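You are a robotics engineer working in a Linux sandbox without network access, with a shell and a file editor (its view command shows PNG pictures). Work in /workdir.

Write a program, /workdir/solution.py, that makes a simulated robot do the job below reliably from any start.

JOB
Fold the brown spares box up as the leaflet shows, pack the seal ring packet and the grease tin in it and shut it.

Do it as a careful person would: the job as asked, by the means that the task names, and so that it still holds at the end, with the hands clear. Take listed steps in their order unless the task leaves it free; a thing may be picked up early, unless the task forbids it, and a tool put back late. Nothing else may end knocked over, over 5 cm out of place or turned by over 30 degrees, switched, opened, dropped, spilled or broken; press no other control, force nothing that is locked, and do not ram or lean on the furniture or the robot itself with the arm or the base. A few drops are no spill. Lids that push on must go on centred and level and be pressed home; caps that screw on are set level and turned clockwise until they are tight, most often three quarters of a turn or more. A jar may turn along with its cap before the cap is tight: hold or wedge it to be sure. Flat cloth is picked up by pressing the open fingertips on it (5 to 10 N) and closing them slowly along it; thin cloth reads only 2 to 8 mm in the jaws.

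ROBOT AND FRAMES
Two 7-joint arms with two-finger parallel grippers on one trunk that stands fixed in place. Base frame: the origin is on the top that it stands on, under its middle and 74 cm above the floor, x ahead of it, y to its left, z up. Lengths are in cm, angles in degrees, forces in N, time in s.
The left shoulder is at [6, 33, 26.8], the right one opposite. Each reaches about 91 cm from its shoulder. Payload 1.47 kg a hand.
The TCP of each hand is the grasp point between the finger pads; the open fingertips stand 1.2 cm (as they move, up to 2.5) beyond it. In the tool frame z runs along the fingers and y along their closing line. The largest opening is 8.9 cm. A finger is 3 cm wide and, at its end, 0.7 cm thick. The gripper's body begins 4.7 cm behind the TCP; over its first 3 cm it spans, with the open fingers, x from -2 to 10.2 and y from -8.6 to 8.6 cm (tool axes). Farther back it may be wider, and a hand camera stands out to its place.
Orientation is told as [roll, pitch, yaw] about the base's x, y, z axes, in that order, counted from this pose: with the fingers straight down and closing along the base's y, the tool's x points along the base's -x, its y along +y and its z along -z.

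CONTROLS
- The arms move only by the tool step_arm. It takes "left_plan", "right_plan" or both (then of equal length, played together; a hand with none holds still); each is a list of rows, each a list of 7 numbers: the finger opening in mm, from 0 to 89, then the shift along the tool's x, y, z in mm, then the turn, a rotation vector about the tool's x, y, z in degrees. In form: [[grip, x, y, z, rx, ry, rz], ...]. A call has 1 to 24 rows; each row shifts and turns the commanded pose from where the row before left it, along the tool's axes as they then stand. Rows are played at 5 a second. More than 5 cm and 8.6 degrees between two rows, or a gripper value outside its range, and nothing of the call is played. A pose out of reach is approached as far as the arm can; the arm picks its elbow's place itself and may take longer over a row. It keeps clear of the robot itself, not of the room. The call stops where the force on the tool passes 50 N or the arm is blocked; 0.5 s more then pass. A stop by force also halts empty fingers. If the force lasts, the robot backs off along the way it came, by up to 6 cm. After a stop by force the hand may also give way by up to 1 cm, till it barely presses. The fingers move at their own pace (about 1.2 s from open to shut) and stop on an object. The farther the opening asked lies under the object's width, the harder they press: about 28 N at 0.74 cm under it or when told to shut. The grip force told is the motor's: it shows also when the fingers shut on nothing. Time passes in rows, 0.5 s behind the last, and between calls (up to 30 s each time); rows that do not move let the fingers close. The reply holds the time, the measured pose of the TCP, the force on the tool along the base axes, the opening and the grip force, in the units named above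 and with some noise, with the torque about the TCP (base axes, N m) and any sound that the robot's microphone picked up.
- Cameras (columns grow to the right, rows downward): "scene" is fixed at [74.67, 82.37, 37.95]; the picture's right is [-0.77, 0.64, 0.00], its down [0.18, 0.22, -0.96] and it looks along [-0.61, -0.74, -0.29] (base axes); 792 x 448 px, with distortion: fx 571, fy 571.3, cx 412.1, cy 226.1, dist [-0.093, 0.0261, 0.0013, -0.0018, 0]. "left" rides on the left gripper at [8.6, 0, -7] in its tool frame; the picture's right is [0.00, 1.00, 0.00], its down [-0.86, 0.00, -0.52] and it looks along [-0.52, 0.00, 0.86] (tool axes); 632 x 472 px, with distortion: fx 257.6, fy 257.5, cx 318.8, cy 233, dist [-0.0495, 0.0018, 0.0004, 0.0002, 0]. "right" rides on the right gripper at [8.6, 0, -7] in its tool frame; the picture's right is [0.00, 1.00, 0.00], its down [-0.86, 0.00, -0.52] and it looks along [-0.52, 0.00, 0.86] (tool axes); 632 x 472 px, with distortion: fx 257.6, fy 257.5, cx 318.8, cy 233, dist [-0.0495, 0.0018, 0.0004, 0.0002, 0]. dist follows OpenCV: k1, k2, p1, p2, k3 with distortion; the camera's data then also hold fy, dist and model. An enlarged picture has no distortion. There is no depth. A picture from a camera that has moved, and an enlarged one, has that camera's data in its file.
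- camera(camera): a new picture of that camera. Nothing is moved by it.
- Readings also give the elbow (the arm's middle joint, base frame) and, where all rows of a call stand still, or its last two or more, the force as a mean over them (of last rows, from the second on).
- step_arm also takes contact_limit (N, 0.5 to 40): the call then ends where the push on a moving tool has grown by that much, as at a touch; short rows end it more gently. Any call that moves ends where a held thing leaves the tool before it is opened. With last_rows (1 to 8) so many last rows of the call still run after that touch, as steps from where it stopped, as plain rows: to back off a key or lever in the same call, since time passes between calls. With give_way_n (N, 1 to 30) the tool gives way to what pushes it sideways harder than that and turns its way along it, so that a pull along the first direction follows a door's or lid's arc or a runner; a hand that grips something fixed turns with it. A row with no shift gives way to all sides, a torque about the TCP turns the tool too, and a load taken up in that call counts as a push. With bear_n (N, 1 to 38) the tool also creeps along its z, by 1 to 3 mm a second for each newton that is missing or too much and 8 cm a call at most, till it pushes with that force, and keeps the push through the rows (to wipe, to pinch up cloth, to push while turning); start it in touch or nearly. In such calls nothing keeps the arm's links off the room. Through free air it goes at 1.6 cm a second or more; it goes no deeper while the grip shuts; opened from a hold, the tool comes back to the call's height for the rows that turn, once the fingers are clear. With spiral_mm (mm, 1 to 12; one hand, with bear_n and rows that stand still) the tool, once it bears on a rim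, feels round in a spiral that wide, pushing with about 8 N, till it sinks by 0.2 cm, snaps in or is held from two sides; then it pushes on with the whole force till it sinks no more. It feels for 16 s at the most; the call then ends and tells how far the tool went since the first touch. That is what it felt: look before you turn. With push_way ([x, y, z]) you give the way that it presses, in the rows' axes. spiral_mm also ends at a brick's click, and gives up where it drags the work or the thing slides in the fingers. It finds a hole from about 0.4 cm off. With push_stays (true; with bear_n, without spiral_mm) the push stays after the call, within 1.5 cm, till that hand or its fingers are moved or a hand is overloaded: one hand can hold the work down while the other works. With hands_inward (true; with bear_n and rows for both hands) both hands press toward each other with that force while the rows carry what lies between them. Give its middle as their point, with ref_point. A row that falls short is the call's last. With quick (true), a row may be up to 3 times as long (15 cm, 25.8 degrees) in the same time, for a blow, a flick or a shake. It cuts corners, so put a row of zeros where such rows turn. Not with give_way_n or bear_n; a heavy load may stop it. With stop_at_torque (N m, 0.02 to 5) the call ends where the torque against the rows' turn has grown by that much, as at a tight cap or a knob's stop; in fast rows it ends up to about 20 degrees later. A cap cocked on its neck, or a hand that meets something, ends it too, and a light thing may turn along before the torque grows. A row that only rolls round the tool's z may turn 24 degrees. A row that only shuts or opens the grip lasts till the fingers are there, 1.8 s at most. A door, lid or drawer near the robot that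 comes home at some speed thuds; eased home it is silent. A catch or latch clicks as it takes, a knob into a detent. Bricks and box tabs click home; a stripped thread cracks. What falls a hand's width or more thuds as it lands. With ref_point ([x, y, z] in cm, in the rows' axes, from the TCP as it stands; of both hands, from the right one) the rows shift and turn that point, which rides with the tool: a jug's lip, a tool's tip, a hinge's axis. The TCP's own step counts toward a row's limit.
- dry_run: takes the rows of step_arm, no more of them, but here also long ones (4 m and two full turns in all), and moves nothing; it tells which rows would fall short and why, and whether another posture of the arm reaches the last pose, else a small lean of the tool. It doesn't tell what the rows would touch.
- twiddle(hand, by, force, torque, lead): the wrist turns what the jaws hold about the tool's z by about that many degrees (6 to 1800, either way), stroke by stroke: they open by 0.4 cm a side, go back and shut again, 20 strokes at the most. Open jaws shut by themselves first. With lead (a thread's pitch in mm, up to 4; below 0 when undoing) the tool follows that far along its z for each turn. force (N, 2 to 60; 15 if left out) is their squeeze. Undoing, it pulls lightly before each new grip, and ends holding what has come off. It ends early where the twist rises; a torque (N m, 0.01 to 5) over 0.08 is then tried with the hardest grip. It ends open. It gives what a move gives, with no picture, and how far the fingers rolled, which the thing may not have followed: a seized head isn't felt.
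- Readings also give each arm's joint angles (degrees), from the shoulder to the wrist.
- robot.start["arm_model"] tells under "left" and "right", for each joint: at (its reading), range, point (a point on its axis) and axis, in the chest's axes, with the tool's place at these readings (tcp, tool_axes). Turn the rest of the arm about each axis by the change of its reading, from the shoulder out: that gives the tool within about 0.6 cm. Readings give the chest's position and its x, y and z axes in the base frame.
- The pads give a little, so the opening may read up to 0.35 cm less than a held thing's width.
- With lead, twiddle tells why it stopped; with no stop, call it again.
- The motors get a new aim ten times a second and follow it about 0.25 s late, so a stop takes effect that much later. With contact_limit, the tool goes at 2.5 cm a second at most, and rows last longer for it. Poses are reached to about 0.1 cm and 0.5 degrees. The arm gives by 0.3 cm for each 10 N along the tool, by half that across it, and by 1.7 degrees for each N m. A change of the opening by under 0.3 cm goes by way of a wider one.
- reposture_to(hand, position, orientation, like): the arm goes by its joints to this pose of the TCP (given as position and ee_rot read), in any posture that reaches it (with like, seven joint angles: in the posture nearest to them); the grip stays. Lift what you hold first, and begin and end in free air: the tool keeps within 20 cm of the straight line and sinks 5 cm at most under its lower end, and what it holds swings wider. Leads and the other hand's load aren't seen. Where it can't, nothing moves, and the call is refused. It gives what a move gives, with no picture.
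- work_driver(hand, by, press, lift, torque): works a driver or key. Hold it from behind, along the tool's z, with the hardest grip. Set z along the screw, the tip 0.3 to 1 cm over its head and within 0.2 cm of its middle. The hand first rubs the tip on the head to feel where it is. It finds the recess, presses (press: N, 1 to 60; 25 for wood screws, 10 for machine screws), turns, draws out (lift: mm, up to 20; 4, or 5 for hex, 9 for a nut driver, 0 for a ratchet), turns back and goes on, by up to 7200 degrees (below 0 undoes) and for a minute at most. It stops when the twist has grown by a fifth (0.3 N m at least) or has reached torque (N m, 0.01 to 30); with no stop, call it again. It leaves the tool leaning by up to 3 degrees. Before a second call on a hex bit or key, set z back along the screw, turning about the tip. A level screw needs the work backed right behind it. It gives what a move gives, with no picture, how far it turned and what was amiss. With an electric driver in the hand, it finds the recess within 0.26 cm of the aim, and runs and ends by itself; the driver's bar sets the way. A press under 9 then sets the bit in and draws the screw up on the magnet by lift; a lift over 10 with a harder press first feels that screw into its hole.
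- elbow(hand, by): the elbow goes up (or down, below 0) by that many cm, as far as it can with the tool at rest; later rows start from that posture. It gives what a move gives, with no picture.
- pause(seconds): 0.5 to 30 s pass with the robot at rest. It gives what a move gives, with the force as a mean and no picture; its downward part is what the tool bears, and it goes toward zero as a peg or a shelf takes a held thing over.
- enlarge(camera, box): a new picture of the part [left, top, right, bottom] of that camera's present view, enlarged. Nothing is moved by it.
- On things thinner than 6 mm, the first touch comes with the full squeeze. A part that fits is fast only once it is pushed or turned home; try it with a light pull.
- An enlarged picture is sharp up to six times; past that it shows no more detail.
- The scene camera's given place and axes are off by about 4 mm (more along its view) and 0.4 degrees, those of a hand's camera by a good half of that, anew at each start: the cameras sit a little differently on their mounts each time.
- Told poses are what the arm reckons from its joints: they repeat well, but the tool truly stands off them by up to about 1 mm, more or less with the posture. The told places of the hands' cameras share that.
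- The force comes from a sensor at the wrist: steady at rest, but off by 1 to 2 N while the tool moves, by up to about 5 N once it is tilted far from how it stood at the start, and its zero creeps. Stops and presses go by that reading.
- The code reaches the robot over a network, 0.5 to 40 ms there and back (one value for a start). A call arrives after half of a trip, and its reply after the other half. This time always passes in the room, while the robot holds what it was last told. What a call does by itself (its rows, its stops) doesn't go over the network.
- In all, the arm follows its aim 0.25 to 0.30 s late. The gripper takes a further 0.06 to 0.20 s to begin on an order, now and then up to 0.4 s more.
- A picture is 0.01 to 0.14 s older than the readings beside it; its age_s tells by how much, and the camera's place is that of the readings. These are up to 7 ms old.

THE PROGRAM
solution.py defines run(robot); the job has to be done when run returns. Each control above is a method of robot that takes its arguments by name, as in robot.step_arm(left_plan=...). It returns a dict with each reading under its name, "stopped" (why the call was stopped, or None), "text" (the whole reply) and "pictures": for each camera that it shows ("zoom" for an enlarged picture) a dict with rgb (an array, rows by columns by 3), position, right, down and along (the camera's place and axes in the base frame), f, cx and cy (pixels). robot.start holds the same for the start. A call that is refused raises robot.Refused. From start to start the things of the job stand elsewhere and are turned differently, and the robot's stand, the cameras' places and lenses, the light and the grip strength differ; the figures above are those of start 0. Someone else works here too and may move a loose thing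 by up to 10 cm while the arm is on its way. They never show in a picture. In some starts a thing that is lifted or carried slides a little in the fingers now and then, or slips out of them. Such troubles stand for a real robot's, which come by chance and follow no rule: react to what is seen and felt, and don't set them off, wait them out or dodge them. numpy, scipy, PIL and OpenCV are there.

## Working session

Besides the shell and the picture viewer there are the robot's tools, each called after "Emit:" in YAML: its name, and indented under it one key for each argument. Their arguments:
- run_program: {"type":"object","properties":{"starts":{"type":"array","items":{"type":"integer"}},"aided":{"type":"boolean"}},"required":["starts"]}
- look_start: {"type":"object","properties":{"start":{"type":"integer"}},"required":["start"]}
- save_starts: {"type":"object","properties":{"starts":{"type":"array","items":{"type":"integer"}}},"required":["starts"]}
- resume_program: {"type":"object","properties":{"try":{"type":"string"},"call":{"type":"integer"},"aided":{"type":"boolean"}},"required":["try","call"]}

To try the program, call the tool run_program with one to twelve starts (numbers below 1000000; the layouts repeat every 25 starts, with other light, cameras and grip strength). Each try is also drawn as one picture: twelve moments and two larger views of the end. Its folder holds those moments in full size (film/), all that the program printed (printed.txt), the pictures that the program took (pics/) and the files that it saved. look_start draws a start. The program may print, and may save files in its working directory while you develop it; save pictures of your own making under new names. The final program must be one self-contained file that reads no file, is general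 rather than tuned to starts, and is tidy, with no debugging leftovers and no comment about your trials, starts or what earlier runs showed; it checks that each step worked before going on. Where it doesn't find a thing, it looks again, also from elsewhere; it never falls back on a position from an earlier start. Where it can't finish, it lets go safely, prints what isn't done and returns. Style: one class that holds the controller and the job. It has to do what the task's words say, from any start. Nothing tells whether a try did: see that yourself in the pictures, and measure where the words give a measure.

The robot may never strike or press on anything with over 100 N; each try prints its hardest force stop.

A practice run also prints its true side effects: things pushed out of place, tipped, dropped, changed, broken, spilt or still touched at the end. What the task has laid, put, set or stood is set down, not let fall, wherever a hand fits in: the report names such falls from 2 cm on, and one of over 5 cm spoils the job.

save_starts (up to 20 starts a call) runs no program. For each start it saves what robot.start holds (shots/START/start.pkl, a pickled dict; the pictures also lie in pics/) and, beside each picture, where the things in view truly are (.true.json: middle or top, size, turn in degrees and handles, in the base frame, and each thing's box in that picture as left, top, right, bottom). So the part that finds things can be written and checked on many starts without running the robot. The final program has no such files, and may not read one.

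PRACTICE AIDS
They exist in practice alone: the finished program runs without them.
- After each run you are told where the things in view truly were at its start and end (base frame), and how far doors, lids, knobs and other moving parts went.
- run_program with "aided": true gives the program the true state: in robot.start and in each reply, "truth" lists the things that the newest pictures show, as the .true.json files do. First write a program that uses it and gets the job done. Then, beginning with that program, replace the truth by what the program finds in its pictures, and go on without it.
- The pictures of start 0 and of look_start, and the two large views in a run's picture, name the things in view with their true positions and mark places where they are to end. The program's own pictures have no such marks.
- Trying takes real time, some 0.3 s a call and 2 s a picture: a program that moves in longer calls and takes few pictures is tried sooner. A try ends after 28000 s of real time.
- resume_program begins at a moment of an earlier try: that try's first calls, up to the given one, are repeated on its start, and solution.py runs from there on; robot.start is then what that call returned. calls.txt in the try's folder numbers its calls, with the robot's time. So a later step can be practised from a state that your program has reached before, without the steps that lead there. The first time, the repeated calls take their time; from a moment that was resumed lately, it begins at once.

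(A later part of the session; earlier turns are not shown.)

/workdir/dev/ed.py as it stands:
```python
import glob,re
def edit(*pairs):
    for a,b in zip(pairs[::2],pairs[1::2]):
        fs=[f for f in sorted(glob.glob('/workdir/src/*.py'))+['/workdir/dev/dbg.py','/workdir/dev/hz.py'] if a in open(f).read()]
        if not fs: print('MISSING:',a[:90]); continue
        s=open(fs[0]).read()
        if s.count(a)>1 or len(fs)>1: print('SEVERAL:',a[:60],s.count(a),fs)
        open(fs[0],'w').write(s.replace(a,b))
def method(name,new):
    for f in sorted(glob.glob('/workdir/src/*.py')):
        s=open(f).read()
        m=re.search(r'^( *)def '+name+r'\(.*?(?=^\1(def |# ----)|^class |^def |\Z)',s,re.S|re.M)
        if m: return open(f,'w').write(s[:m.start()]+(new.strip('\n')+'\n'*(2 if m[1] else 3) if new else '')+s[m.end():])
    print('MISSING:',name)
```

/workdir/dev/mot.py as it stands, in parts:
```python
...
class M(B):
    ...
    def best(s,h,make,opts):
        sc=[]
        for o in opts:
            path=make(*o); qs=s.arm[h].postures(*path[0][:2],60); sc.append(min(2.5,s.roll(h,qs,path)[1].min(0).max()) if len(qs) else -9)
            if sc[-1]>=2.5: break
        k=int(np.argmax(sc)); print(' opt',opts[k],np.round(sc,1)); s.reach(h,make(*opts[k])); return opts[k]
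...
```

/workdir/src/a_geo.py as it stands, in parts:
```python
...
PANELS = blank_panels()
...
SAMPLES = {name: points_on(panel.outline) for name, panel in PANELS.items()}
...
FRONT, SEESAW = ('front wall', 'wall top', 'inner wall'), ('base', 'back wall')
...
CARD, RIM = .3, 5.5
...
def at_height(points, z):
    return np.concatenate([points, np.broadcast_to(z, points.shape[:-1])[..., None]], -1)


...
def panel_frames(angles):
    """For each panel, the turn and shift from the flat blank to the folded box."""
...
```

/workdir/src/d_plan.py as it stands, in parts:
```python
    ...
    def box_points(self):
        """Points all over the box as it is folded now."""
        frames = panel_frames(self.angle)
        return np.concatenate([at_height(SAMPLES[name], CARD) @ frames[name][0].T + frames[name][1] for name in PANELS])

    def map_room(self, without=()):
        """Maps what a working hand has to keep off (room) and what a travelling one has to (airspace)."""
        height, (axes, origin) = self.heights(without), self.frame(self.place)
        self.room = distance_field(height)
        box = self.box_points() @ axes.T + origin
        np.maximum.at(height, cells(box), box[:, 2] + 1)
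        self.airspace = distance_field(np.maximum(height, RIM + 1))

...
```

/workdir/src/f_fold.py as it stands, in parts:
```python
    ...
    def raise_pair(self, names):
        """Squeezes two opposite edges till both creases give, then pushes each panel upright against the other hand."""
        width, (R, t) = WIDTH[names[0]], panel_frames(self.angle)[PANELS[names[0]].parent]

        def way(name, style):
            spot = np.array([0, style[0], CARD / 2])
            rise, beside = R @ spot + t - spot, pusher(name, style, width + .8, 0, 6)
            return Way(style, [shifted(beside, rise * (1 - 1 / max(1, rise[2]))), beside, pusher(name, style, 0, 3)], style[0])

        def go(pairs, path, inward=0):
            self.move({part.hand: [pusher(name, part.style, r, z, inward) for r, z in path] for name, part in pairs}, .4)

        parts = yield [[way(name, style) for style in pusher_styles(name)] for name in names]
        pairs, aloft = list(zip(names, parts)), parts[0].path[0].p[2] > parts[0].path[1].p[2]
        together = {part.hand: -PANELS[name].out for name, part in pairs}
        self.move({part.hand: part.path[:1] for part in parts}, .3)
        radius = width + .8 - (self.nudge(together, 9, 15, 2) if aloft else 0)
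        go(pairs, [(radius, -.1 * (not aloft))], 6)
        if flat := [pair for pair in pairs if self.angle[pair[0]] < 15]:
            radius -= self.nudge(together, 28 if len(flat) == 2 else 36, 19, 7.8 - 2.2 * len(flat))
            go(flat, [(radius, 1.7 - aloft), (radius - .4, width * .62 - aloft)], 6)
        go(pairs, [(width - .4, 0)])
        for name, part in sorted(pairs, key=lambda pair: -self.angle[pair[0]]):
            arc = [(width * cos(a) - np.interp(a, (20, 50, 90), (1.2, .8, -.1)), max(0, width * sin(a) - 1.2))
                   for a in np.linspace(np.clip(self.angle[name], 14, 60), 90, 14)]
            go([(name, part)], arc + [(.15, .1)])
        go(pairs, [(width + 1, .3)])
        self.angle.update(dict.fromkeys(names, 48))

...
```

```bash
cd /workdir; cat src/e_vis.py src/g_pack.py; cat dev/dbg.py dev/mk
```

```text
    # ---- Seeing ----

    def picture(self, hand):
        """A hand camera's view: per pixel, the evidence for card, table and each item, and none where the robot is."""
        shot = self.robot.camera(camera=hand)['pictures'][hand]
        view = SimpleNamespace(position=np.array(shot['position']), mount=self.mount[hand],
                               axes=np.array([shot['right'], shot['down'], shot['along']]),
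                               focus=np.array([shot['f'], shot.get('fy', shot['f'])]),
                               centre=np.array([shot['cx'], shot['cy']]), seen=np.ones(shot['rgb'].shape[:2], bool))
        log = np.log(cv2.GaussianBlur(shot['rgb'].astype('f'), (0, 0), .8) + 4)
        log -= self.white.setdefault(hand, white_of(log))
        lens = np.r_[np.c_[np.diag(view.focus), view.centre], [Z]]
        red, green, blue = cv2.split(cv2.undistort(log, lens, np.array(shot.get('dist', np.zeros(5)), float)))
        warmth, greenness, window = red - blue, green - (red + blue) / 2, np.ones((7, 7))
        warm, cold = np.minimum(cv2.dilate(warmth, window), .48), cv2.erode(warmth, window)
        card = np.clip((warmth - np.minimum((warm + cold) / 2, .31)) / np.maximum((warm - cold) / 2, .08), -1, 1)
        card[(warm < .34) | (green < -1.6) | (abs(greenness - .07) > .13)] = -1
        table = (abs(warmth + .39) < .2) & (abs(greenness) < .075) & (green > -1.6)
        tin = (greenness > .11) & (warmth < .15) & (green > -1.6)
        coloured = table | tin | (card > 0) | (warm > .34) & (cold < -.2)
        view.seen[405:] = False
        view.seen = view.seen & (silhouette(view, self.robot_discs(view)) == 0) | coloured
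        evidence = {'card': card, 'table': table * 2. - 1, 'grease tin': tin * 2. - 1,
                    'seal ring packet': np.where(coloured, -1, green > -.6)}
        view.evidence = {kind: (values * view.seen).astype('f') for kind, values in evidence.items()}
        return self.without_leaflet(view)

    def robot_discs(self, view):
        """The outlines of the robot's balls and feet as a camera sees them."""
        discs = [slab(ring(FLANGE + .5, 16) + self.arm[hand].foot, 1.5) for hand in HANDS]
        for *centre, radius in np.concatenate([POLE_BALLS] + [self.body(hand, radii=RADII) for hand in HANDS]):
            ray, radius = centre - view.position, radius + .7
            if length(ray) > radius + 1 and ray @ view.axes[2] > .25 * length(ray):
                across = np.linalg.svd(ray[None])[2][1:]
                discs.append(centre + ring(radius / np.sqrt(1 - (radius / length(ray)) ** 2), 12) @ across)
        return discs

    def without_leaflet(self, view):
        """The view without the evidence that the leaflet's paper and drawings would give for the packet and for card."""
        if self.leaflet is not None:
            board = silhouette(view, [at_height(placed(LEAFLET, self.leaflet), LEAFLET[:, 1] * LEAFLET_SLOPE)]) > 0
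            patches, _ = ndimage.label(view.evidence['card'] > 0)
            view.evidence['card'][board & ~np.isin(patches, patches[~board])] = -1
            view.evidence['seal ring packet'][board] = 0
        return view

    def look(self, yaws=(0, 180), places=(-7, 22), height=29, pitch=15):
        """Brings both hand cameras over the box, or over places along it, and returns their views."""
        out = max(0, 21 - self.place[0])
        self.engage([[Way(yaw, [tool(np.array([out + u - 6.5 * cos(yaw), v, height]), yaw, (-pitch * cos(yaw), 0), 89)])
                      for u in offsets for yaw in yaws] for v, offsets in zip(places, ((-2, 3, 8), (3, 8)))])
        return [self.picture(hand) for hand in HANDS]

    def box_solids(self, place, angles):
        frames, (axes, origin) = panel_frames(angles), self.frame(place)
        return [(slab(panel.outline, CARD) @ frames[name][0].T + frames[name][1]) @ axes.T + origin
                for name, panel in PANELS.items()]

    def fit_box(self, views, creases):
        """The place and the angles of the named creases that fit the views best.

        What the views don't show stays as it is expected."""
        start = np.r_[self.place, [self.angle[name] for name in creases]]
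        steps = np.r_[1, 1, 2, np.full(len(creases), 8)]

        def state(values):
            return values[:3], {**self.angle, **dict(zip(creases, np.clip(values[3:], 0, 130)))}

        def score(values):
            return support(views, 'card', self.box_solids(*state(values))) - 15 * abs((values - start) / steps).sum()

        values = np.r_[climb(lambda first: score(np.r_[first, start[3:]]), start[:3], steps[:3], 1), start[3:]]
        span = min(2, len(creases))
        for index in range(3, len(values) - span + 1):
            values = max([values] + [np.r_[values[:index], angles, values[index + span:]]
                                     for angles in product(range(0, 105, 15), repeat=span)], key=score)
        return state(climb(score, values, steps, 4))

    def agreement(self, views):
        """The share of the box's expected outline that is seen as card, less the share that is seen as something else."""
        solids = self.box_solids(self.place, self.angle)
        inside = np.concatenate([view.evidence['card'][silhouette(view, solids) > 0] for view in views])
        return inside.sum() / (abs(inside).sum() + 300)

    def survey(self):
        """Finds the blank, the table and the leaflet; the blank seen from two sides shows how the cameras sit."""
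        for height in (34, 42):
            views = self.look((180,), (-20, 20), height, 35) + self.look((0,), (-20, 20), height)
            outlines = [panel.outline for panel in PANELS.values()]
            share, place = best_match(from_above(views, 'card', CARD), outlines, [], range(-90, 270, 5))
            if share > .6:
                break
        else:
            raise RuntimeError('no flat box blank is in sight')

        def score(values):
            self.mount['left'][:], self.mount['right'][:] = values[3:6], values[6:]
            solids = self.box_solids(values[:3], self.angle)
            return support(views, 'card', solids) - 100 * (values[3:] ** 2).sum()

        values = climb(score, np.r_[place, np.zeros(6)], np.r_[.4, .4, 1, np.full(6, .2)], 3)
        score(values)
        self.place, self.mirror = values[:3], np.sign(cos(values[2]))
        blank = covered(self.box_solids(self.place, self.angle))
        bare = from_above(views, 'table', 0)
        table = ndimage.binary_opening(bare > 0, iterations=3)
        patches, _ = ndimage.label(table | ndimage.binary_dilation(blank, iterations=4))
        top = GRID[table & (patches == patches[cells(self.place)])]
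        self.table = ((GRID >= top.min(0)) & (GRID <= top.max(0))).all(-1)
        paper = np.where(ndimage.binary_dilation(blank), -1, -bare) * self.table
        share, place = best_match(paper, [band(0, 3, 21, 21)], [band(-2, 3, 26, 26)], range(0, 360, 2))
        self.leaflet = place if share > .25 else None
        self.find_items([self.without_leaflet(view) for view in views])
        items = covered([placed(ITEMS[name] * 1.6, place) for name, place in self.items.items() if place is not None])
        self.bare = ndimage.binary_closing(table | blank | items, iterations=2)
        beside = self.table.any(1, keepdims=True) & (abs(GRID[..., 1]) > 40)
        self.unknown = ndimage.binary_opening(~self.bare, iterations=5) & beside

    def inspect(self, creases=()):
        """Measures where the box and the items are, how the box leans and how far the named creases are folded."""
        creases = dict.fromkeys(SEESAW * ('back wall' in self.creased) + creases)
        for height in (29, 40):
            views = self.look(height=height)
            self.place, self.angle = self.fit_box(views, creases)
            if self.agreement(views) > .75:
                return self.find_items(views)
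        raise RuntimeError('the box is not in sight')

    def find_item(self, views, name):
        """The item's place in these views, or None."""
        outline = ITEMS[name]
        turns = range(0, 180, 10) if len(outline) == 4 else [0]
        evidence = from_above(views, name, ITEM_HEIGHT) * self.table
        share, place = best_match(evidence, [outline], [outline * 1.4], turns)
        if share < .6:
            return None
        return climb(lambda at: support(views, name, [slab(placed(outline, at), ITEM_HEIGHT)]), place, (.4, .4, 4), 3)

    def find_items(self, views):
        for name, before in self.items.items():
            place = self.find_item(views, name)
            if place is not None:
                self.items[name] = place
                self.packed.discard(name)
                if self.locked and abs(self.in_box_frame(place)[:2]).max() < 7:
                    self.packed.add(name)
            elif before is not None and name not in self.packed and from_above(views, 'table', 0)[cells(before)] > 0:
                self.items[name] = None

    def undisturbed(self, item):
        """Whether a glance shows the box, and the item to be taken, where they were."""
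        views = [self.picture(hand) for hand in HANDS]
        if item:
            before, self.items[item] = self.items[item], self.find_item(views, item)
            if self.items[item] is None or length(self.items[item][:2] - before[:2]) > .6:
                return False
        return (abs(self.fit_box(views, ())[0] - self.place) < (1.5, 1.5, 5)).all()

    # ---- Packing ----

    def in_box_frame(self, place):
        axes, origin = self.frame(self.place)
        return np.r_[(place[:2] - origin[:2]) @ axes[:2, :2], heading(turn(Z, place[2])[:, 0] @ axes)]

    def free_spots(self, name):
        """The places in the tray that keep an item clear of the other one and of where the wings and the flap go in."""
        spots = [np.r_[placed(np.array([(7.2 - ITEMS[name].max(), aside)]), (0, 0, yaw))[0], yaw]
                 for yaw in (0, 90, 180, 270) for aside in (2, -2)]
        others = [placed(points_on(ITEMS[other]), self.in_box_frame(self.items[other])) for other in self.packed - {name}]
        gaps = [min([1.1] + [length(placed(ITEMS[name], spot)[:, None] - other).min() for other in others])
                for spot in spots]
        return [spot for spot, between_them in zip(spots, gaps) if between_them > max(gaps) - .2]

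    def carry(self, name, spots):
        """Takes an item by its width and sets it down on one of the places that spots() gives."""
        def pose(place, yaw, lean, z, opening):
            grasp = tool(np.r_[place[:2] + (cos(yaw), sin(yaw)) * np.array(lean / 50), z], yaw,
                         (-lean * cos(yaw), -lean * sin(yaw)), ITEM_WIDTH)
            return shifted(grasp, Z * 1.5 * abs(sin(lean)))._replace(g=opening)

        x, y, _ = self.items[name]
        start, front, ways = self.in_box_frame(self.items[name]), self.in_box_frame(np.array([max(x, 21), y, 0])), []
        for lean, yaw in product((0, 15, -15, 30, 42), start[2] + np.arange(0, 360, 180 if len(ITEMS[name]) == 4 else 45)):
            ends = [(spot, spot[2] + flip) for spot in spots() for flip in (0, 180) if lean * cos(flip) >= 0]
            for spot, end in sorted(ends, key=lambda end: -cos(end[1] - yaw))[:4:2]:
                ways.append(Way(None, [pose(start, yaw, lean, .3, 76), pose(start, yaw, lean, RIM + 2.5, ITEM_WIDTH),
                                       pose(front, yaw, lean, RIM + 2.5, ITEM_WIDTH),
                                       pose(spot, end, lean, RIM + 2.5, ITEM_WIDTH), pose(spot, end, lean, .6, ITEM_WIDTH)]))
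        part, _ = yield [ways, self.idle()]
        hand, (*way, end) = part.hand, [pose._replace(g=0) for pose in part.path[1:]]
        self.move({hand: part.path[:1]}, .3)
        self.carrying = True
        if abs(self.grip(hand, 0) - ITEM_WIDTH) > 7:
            raise RuntimeError('the grasp failed')
        try:
            self.move({hand: way}, 2.5)
        finally:
            self.items[name] = None
        if self.move({hand: [shifted(end, Z * .5)]}, contact_limit=5):
            print(f'The {name} touched something on its way down.')
        else:
            self.zero[hand] = np.array(self.reading[f'{hand}_contact_force'])
            self.move({hand: [shifted(end, Z * -.5)]}, .1, contact_limit=3)
        self.grip(hand, ITEM_WIDTH + 12)

    def search(self, name):
        """Looks along the table till the item is found."""
        for x, y, pitch in (24, 18, 25), (24, 40, 20), (20, 50, 30), (27, 22, -10):
            if self.items[name] is None:
                self.engage([[Way(None, [self.local(tool(np.array([x, side, 30]), yaw, (pitch, 0), 89))]) for yaw in (0, 180)]
                             for side in (y, -y)])
                self.find_items([self.picture(hand) for hand in HANDS])
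        if self.items[name] is None:
            raise RuntimeError('it is nowhere to be seen')

    # ---- Moving the box ----

    def moved(self, pose, place):
        """A pose as it would stand if it went along with the box to another place."""
        (axes, origin), (new_axes, new_origin) = self.frame(self.place), self.frame(place)
        return Pose((new_axes @ pose.p + new_origin - origin) @ axes, axes.T @ new_axes @ pose.R, pose.g)

    def drag(self, place):
        """Drags the blank some way toward a place under both hands, which slip on it about as far as it goes."""
        points = np.array([(0, -3), (0, 25)])
        share = min(1, 7 / length(placed(points, place) - placed(points, self.place)).max())
        roles = []
        for v, out in zip(points[:, 1], (-1, 1)):
            poses = [tool(np.array([u, v, CARD]), yaw) for u in (0, 4, -4, 7) for yaw in (out * 90, 0, 180)]
            shifts = [(self.moved(pose, place).p - pose.p) * share for pose in poses]
            paths = [[shifted(pose, shift * k) for k in (-.5, 1.5)] for pose, shift in zip(poses, shifts)]
            roles.append([Way(None, path) for path in paths if all(map(self.over_table, path))])
        parts = yield roles
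        for part in parts:
            self.press(part.hand, part.path[0], 8)
        self.move({part.hand: [shifted(self.here(part.hand), part.path[1].p - part.path[0].p)] for part in parts}, .8)
        self.place = self.place + (place - self.place) * share

    def slide(self, place):
        """Takes the box by a side wall and slides it to a place."""
        paths = [[self.moved(grasp, at) for at in np.linspace(self.place, place, 4)]
                 for grasp in pinches(9.3, (3, 0, 5.5), [0])]
        part, _ = yield [[Way(None, path) for path in paths], self.idle()]
        self.pinch(part)
        self.move({part.hand: [pose._replace(g=0) for pose in part.path[1:]]}, 1.2)
        self.place = place

    def supported(self, places):
        return self.table[cells(places[..., None, :2] + ring(6, 4))].all(-1)

    def better_place(self, step, room):
        """A place of the box where the arms have clearly more room for a step than here, or None."""
        here, best = self.place, (room + .5, None)
        square = 90 - 90 * self.mirror
        places = np.array(list(product(np.arange(9.5, 27, 1.5), range(-30, 31, 3), square + np.arange(-24, 25, 6))))
        cost = abs(places - (23, -3 * self.mirror, square)) @ (.5, .3, .05) + abs(places - here) @ (.1, .1, .02)
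        field = distance_field(self.heights(ITEMS))

        def room_for(points, radii):
            spots = at_height(placed(points * (self.mirror, 1, 1), places), points[:, 2])
            return (free_around(field, spots) - radii).min(1)

        fits = self.supported(places + X) & (room_for(self.box_points()[::7] + 2 * Z, 0) > 2)
        for ways in next(step.action()):
            fits &= np.any([np.all([room_for(hand_balls(pose.g) @ pose.R.T + pose.p, RADII[HAND]) > ENOUGH
                                    for pose in way.path if pose.p[2] < 30] + [fits], 0) for way in ways] or [fits], 0)
        places, cost = places[fits], cost[fits]
        for _ in places[:16]:
            self.place = places[cost.argmin()]
            self.map_room()
            room = self.plan(next(step.action()))[0]
            cost += np.interp(abs(places - self.place) @ (.5, .3, .1), (0, .1, 2), (99, min(3, AMPLE - room), 0))
            if room > best[0]:
                best = room, self.place
            if room > 2 * ENOUGH:
                break
        self.place = here
        self.map_room()
        return best[1]

    def parking(self, name, swept):
        """Places on the bare table where an item is handy, and out of the box's way."""
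        others = [placed(ITEMS[other], place) for other, place in self.items.items() if other != name and place is not None]
        feet = np.min([length(GRID - foot) for foot in [(0, 0)] + [arm.foot for arm in self.arm.values()]], 0)
        free = np.min([distance_to(swept) - 2, distance_to(covered(others) | ~self.table) - 1, distance_to(~self.bare),
                       feet - 10], 0) - ITEMS[name].max()
        merit = np.minimum(free, 3) - length(GRID - (25, self.items[name][1])) / 8
        spot = GRID.reshape(-1, 2)[merit.argmax()]
        return [self.in_box_frame(np.r_[spot, yaw]) for yaw in (0, 90, 180, 270)]

    def move_box(self, place):
        """Clears the items out of the way and brings the box to a place."""
        outline = self.box_points() * (self.mirror, 1, 1)
        swept = covered([placed(outline, at) for at in np.linspace(self.place, place, 5)])
        free = distance_to(swept)

        def clear(name):
            at = self.items[name]
            return at is None or name in self.packed or free[cells(placed(ITEMS[name], at))].min() > 2

        steps = [Step(f'set the {name} aside', partial(clear, name),
                      partial(self.carry, name, partial(self.parking, name, swept)), item=name) for name in ITEMS]
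        action = partial(self.slide if self.folded(SIDES, 62) else self.drag, place)
        self.work(steps + [Step('move the box', lambda: (abs(self.place - place) < (1, 1.5, 4)).all(), action)], 9)


import pickle, time, base64, zlib, builtins, traceback
np.set_printoptions(precision=1, suppress=True, linewidth=200)
def print(*a):
    with open('log.txt', 'a') as f: builtins.print(*a, file=f)
def short(n): return {'flap':'FL','front wall':'FW','far wing':'fG','near wing':'nG'}.get(n) or ''.join(w[0] if w in('far','near') else w[0].upper() for w in n.split())
KEEP='white mount place mirror angle creased locked clicks items packed leaflet table unknown bare'.split()
class Counting:
    def __init__(s, robot, n): s.r, s.n, s.truth, s.shots = robot, n, {}, []; s.start, s.Refused = robot.start, robot.Refused
    def __getattr__(s, name):
        def call(**kw):
            s.n += 1
            try: r = getattr(s.r, name)(**kw)
            except s.Refused as e: s.n -= 1; print('   refused', s.n, kw.get('hand'), np.round(kw.get('like',0)), str(e)[:70]); raise
            t = r.get('truth') or []
            for x in (t.get('things') if isinstance(t, dict) else t): s.truth[x['name'].replace('brown spares box', '').strip() or 'box'] = x
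            if r.get('stopped') and 'contact_limit' not in kw: print('   STOP', s.n, name, r['stopped'][:80])
            if 'short' in r['text']: print('   SHORT', s.n, [l[-75:] for l in r['text'].split('\n') if 'short' in l][:1])
            for l in r['text'].split('\n'):
                if 'heard' in l: print('   ', l)
            if name == 'camera': s.shots.append(r['pictures'][kw['camera']])
            return r
        return call
class Dbg(BoxPacker):
    def __init__(s, robot):
        st = pickle.loads(zlib.decompress(base64.b64decode(STATE))) if STATE else None
        r = Counting(robot, st['n'] if st else 0)
        if st: r.start = {**st['start'], **st['reading'], **{k:v for k,v in robot.start.items() if k!='arm_model'}}
        BoxPacker.__init__(s, r); s.inside = False; s.t0=time.time()
        if st: s.__dict__.update({k:v for k,v in st['state'].items() if v is not None})
        s.resumed = bool(st)
        if st and 'creased' not in st['state']:
            s.creased = {n for n in PANELS if s.angle[n] > 60}; s.robot.truth = st['truth']; s.angle.update(s.true_angles())
    def true_angles(s):
        T = s.robot.truth; m = {'far': 'right', 'near': 'left'} if s.mirror > 0 else {'far': 'left', 'near': 'right'}
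        name = lambda n: ' '.join(m.get(w, {'wing': 'lid wing', 'flap': 'lid flap'}.get(w, w)) for w in n.split())
        A = {n: T[name(n)]['now'] for n in PANELS if name(n) in T}; A['base'] = T.get('box', {}).get('tilt', 0)
        if 'back wall' in A: A['back wall'] -= A['base']
        return A if T else {}
    def true_place(s):
        T = s.robot.truth
        if 'back wall' not in T: return np.full(3, np.nan)
        a = heading(T['back wall']['axis']); a = (a + 90) % 360 - 90
        return np.r_[placed(np.array([[0, -9.65]]), np.r_[T['back wall']['pivot'][:2], a])[0], a]
    def report(s):
        A = s.true_angles(); T = s.robot.truth; old = getattr(s, 'old', {})
        show = [n for n in PANELS if (abs(A.get(n, s.angle[n]) - old.get(n, (0,0))[0]) > 3 or abs(s.angle[n] - old.get(n, (0,0))[1]) > 6)]
        s.old = {**old, **{n: (A.get(n, s.angle[n]), s.angle[n]) for n in show}}
        items = [n[0] + ('?' if p is None else str(p[:2] - T[n]['centre'][:2])) for n, p in s.items.items() if p is None or n in T and length(p[:2] - T[n]['centre'][:2]) > .5]
        print('  #%d t%.0f' % (s.robot.n, s.reading['t']), s.place, 'err', s.place - s.true_place(), ' '.join('%s=%.0f/%.0f' % (short(n), s.angle[n], A.get(n, np.nan)) for n in show), *items)
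        keep = lambda d: {k: v for k, v in d.items() if k not in ('pictures', 'truth')}
        open('s%d.st' % s.robot.n, 'wb').write(base64.b64encode(zlib.compress(pickle.dumps(dict(n=s.robot.n, start=keep(s.robot.start), reading=keep(s.reading), truth=T, state={k: getattr(s, k, None) for k in KEEP})))))
    def survey(s):
        if s.resumed: return s.white or s.inspect()
        BoxPacker.survey(s); print('table', GRID[s.table].min(0), GRID[s.table].max(0), 'leaflet', s.leaflet, list(s.items.values())); s.report()
    def inspect(s, *a):
        s.inside = False; prior = pickle.loads(pickle.dumps({k: getattr(s, k, None) for k in KEEP}))
        try: BoxPacker.inspect(s, *a)
        finally:
            s.report()
            shots=[{**x,'rgb':cv2.imencode('.jpg',x['rgb'],[cv2.IMWRITE_JPEG_QUALITY,97,cv2.IMWRITE_JPEG_SAMPLING_FACTOR,cv2.IMWRITE_JPEG_SAMPLING_FACTOR_444])[1]} for x in s.robot.shots[-2:]]; s.robot.shots.clear()
            open('v%d.vw' % s.robot.n, 'wb').write(zlib.compress(pickle.dumps(dict(prior=prior, creases=a, shots=shots, angles=s.true_angles(), place=s.true_place()))))
    def attempt(s, step, may_move):
        s.count = getattr(s, 'count', Counter()); s.count[step.label] += 1
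        if step.label == UNTIL or str(s.count.total() - 1) == UNTIL or s.count[step.label] > (12 if 'move' in step.label else 3): raise SystemExit
        print(step.label.upper()); s.label = step.label; BoxPacker.attempt(s, step, may_move)
    def fit_box(s, *a):
        r = BoxPacker.fit_box(s, *a); s.last_fit = r[0]; return r
    def plan(s, *a):
        r = BoxPacker.plan(s, *a); s.last_room = r[0]; return r
    def better_place(s, step, room):
        t = time.time(); p = BoxPacker.better_place(s, step, room); print('  room %.1f -> ' % room, p, '%.1f %.0fs' % (s.last_room, time.time() - t)); return p
    def undisturbed(s, item):
        r = BoxPacker.undisturbed(s, item)
        if not r: print('  disturbed', s.robot.n, s.last_fit - s.place, s.items.get(item))
        return r
    def descend(s, parts):
        print('  room %.1f' % s.last_room, [(p.hand[0], p.style[0] if isinstance(p.style,tuple) and callable(p.style[-1]) else p.style) for p in parts]); r = BoxPacker.descend(s, parts); s.inside = True; s.seen = s.true_angles()
        if not r: print('  touched on the way down', s.robot.n)
        return r
    def move(s, paths, *a, **kw):
        try: return BoxPacker.move(s, paths, *a, **kw)
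        finally:
            if s.inside:
                A = s.true_angles(); ch = [n for n in A if abs(A[n] - s.seen.get(n, 0)) > 2]; s.seen.update({n: A[n] for n in ch})
                print('     .', s.robot.n, *[h[0] + str(s.force(h)) for h in HANDS if h in paths or length(s.force(h)) > 2], *['g%.1f' % s.measured(h).g for h in paths if s.measured(h).g > 1], ' '.join('%s=%.0f' % (short(n), A[n]) for n in ch), s.true_place() - s.place if A else '')
def run(robot):
    b = Dbg(robot)
    try: b.run()
    except SystemExit: pass
    except Exception: print(traceback.format_exc()[-900:])
    print('END t%.0f real %.0f cpu %.0f'%(b.reading['t'],time.time()-b.t0,time.process_time()))
#!/bin/bash
# dev/mk [until-label | max attempts] [state-file] [extra.py]   |   dev/mk final
cd /workdir; cat src/*.py > solution.py
if [ "$1" != final ]; then echo "UNTIL='$1'; STATE='$( [ -n "$2" ] && cat $2)'" >> solution.py; cat dev/dbg.py $3 >> solution.py; fi
python3 -m py_compile solution.py
```

```bash
cd /workdir; bash dev/s 056 "RAISE THE WINGS" 1 32 | cut -c1-170; cat dev/l dev/s
```

```text
RAISE THE WINGS
  room 1.5 [(l, (23.5, 180, 0)), (r, (23.5, 0, -15))]
409 l[-0.2 -0. -0.2] r[-0.2 -0.1 1.4] [-0.1 0. 0.1]
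410 l[-0. 0.1 -0.1] r[-0.3 -1.4 4.6] [-0.1 0. 0.1]
411 l[10.6 -0.1 0.1] r[-9.9 -0.6 5.1] [-0.2 -0.1 -0.4]
412 l[23.3 0.6 0.4] r[-20.1 0.3 6.1] fG=5 [-0.5 -0.2 -1.]
413 l[26.9 0.9 1.3] r[-23.2 -0.9 6.8] fG=7 [-0.5 -0.2 -1.]
414 l[28. 0.5 1.3] r[-25.4 -0.1 6.7] [-0.5 -0.2 -1.]
415 l[29.7 0.8 1.3] r[-25.6 0.1 6.7] [-0.6 -0.3 -1.]
416 l[12.7 -1. 7.8] r[-17.6 -2.6 7.] fG=52 nG=40 [-0.2 -0.3 -0.4]
417 l[5.8 -1.4 2.9] r[-5.8 -0.9 3.3] fG=6 nG=1 [-0.1 -0.2 -0.4]
419 l[2.9 -0.3 1.3] r[-3.4 -0.2 2.2] fG=13 nG=91 B=32 [0. -0.3 0.7]
421 l[3.9 0. 1.5] r[-4.9 -0.3 2.2] fG=83 [-0.2 -0.4 0.1]
422 l[-0. 0.1 0.1] r[0.5 -0.5 0.1] BW=29 fG=42 nG=51 B=0 [-0.1 -0.2 0.1]
423 l[-0.1 0.2 -0.2] r[0.2 -0.6 -0.1] [-0.1 -0.2 0.1]
  #428 t705 [27.6 -8.5 -21.2] err [0.1 -0. -0.1] B=0/0 BW=38/38 fG=48/42 nG=51/51
#!/bin/bash
# dev/l [run] [v]
cd /workdir; d=$(ls -d runs/$1* | tail -1)
if [ -n "$2" ]; then cat $d/log.txt; else grep -v '^     \.' $d/log.txt; fi | sed -E 's/\[ +/[/g; s/ +\]/]/g; s/([^ ]) +/\1 /g; s/np.float64//g; s/, None//g'"; s/'//g"
#!/bin/bash
# dev/s run PATTERN [n-th] [lines]: verbose log of one step
bash /workdir/dev/l "$1" v | awk -v p="$2" -v n="${3:-1}" '/^[A-Z][A-Z]/{on=($0~p && ++k==n)} on' | sed 's/^ *\. //' | cut -c1-130 | head -${4:-30}
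```

```bash
cd /workdir; cat > /tmp/e.py <<'EOF'
exec(open('dev/ed.py').read())
edit("go(pairs, [(width - .4, 0)])", "go(pairs, [(width * .82, 0)])")
method('box_points', '''    def box_points(self, changed=()):
        """Points all over the box as it is folded now, or with some creases changed."""
        frames = panel_frames({**self.angle, **dict(changed)})
        return np.concatenate([at_height(SAMPLES[name], CARD) @ frames[name][0].T + frames[name][1] for name in PANELS])
''')
edit("""        box = self.box_points() @ axes.T + origin
""", """        rocked = [zip(SEESAW, angles) for angles in ((40, 0), (0, 20), (0, 45)) if 'back wall' in self.creased]
        box = np.concatenate([self.box_points(changed) for changed in [(), *rocked]]) @ axes.T + origin
""")
edit("""        creases = dict.fromkeys(SEESAW * ('back wall' in self.creased) + creases)
""", "")
edit("""        start = np.r_[self.place, [self.angle[name] for name in creases]]
""", """        creases = dict.fromkeys(SEESAW * ('back wall' in self.creased) + creases)
        start = np.r_[self.place, [self.angle[name] for name in creases]]
""")
edit('''"""The place and the angles of the named creases that fit the views best.''', '''"""The box's place, its lean and the angles of the named creases that fit the views best.''')
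EOF
python3 /tmp/e.py; bash dev/mk; nproc; free -g | head -2
```

```text
2
               total        used        free      shared  buff/cache   available
Mem:               3           0           3           0           0           3
```

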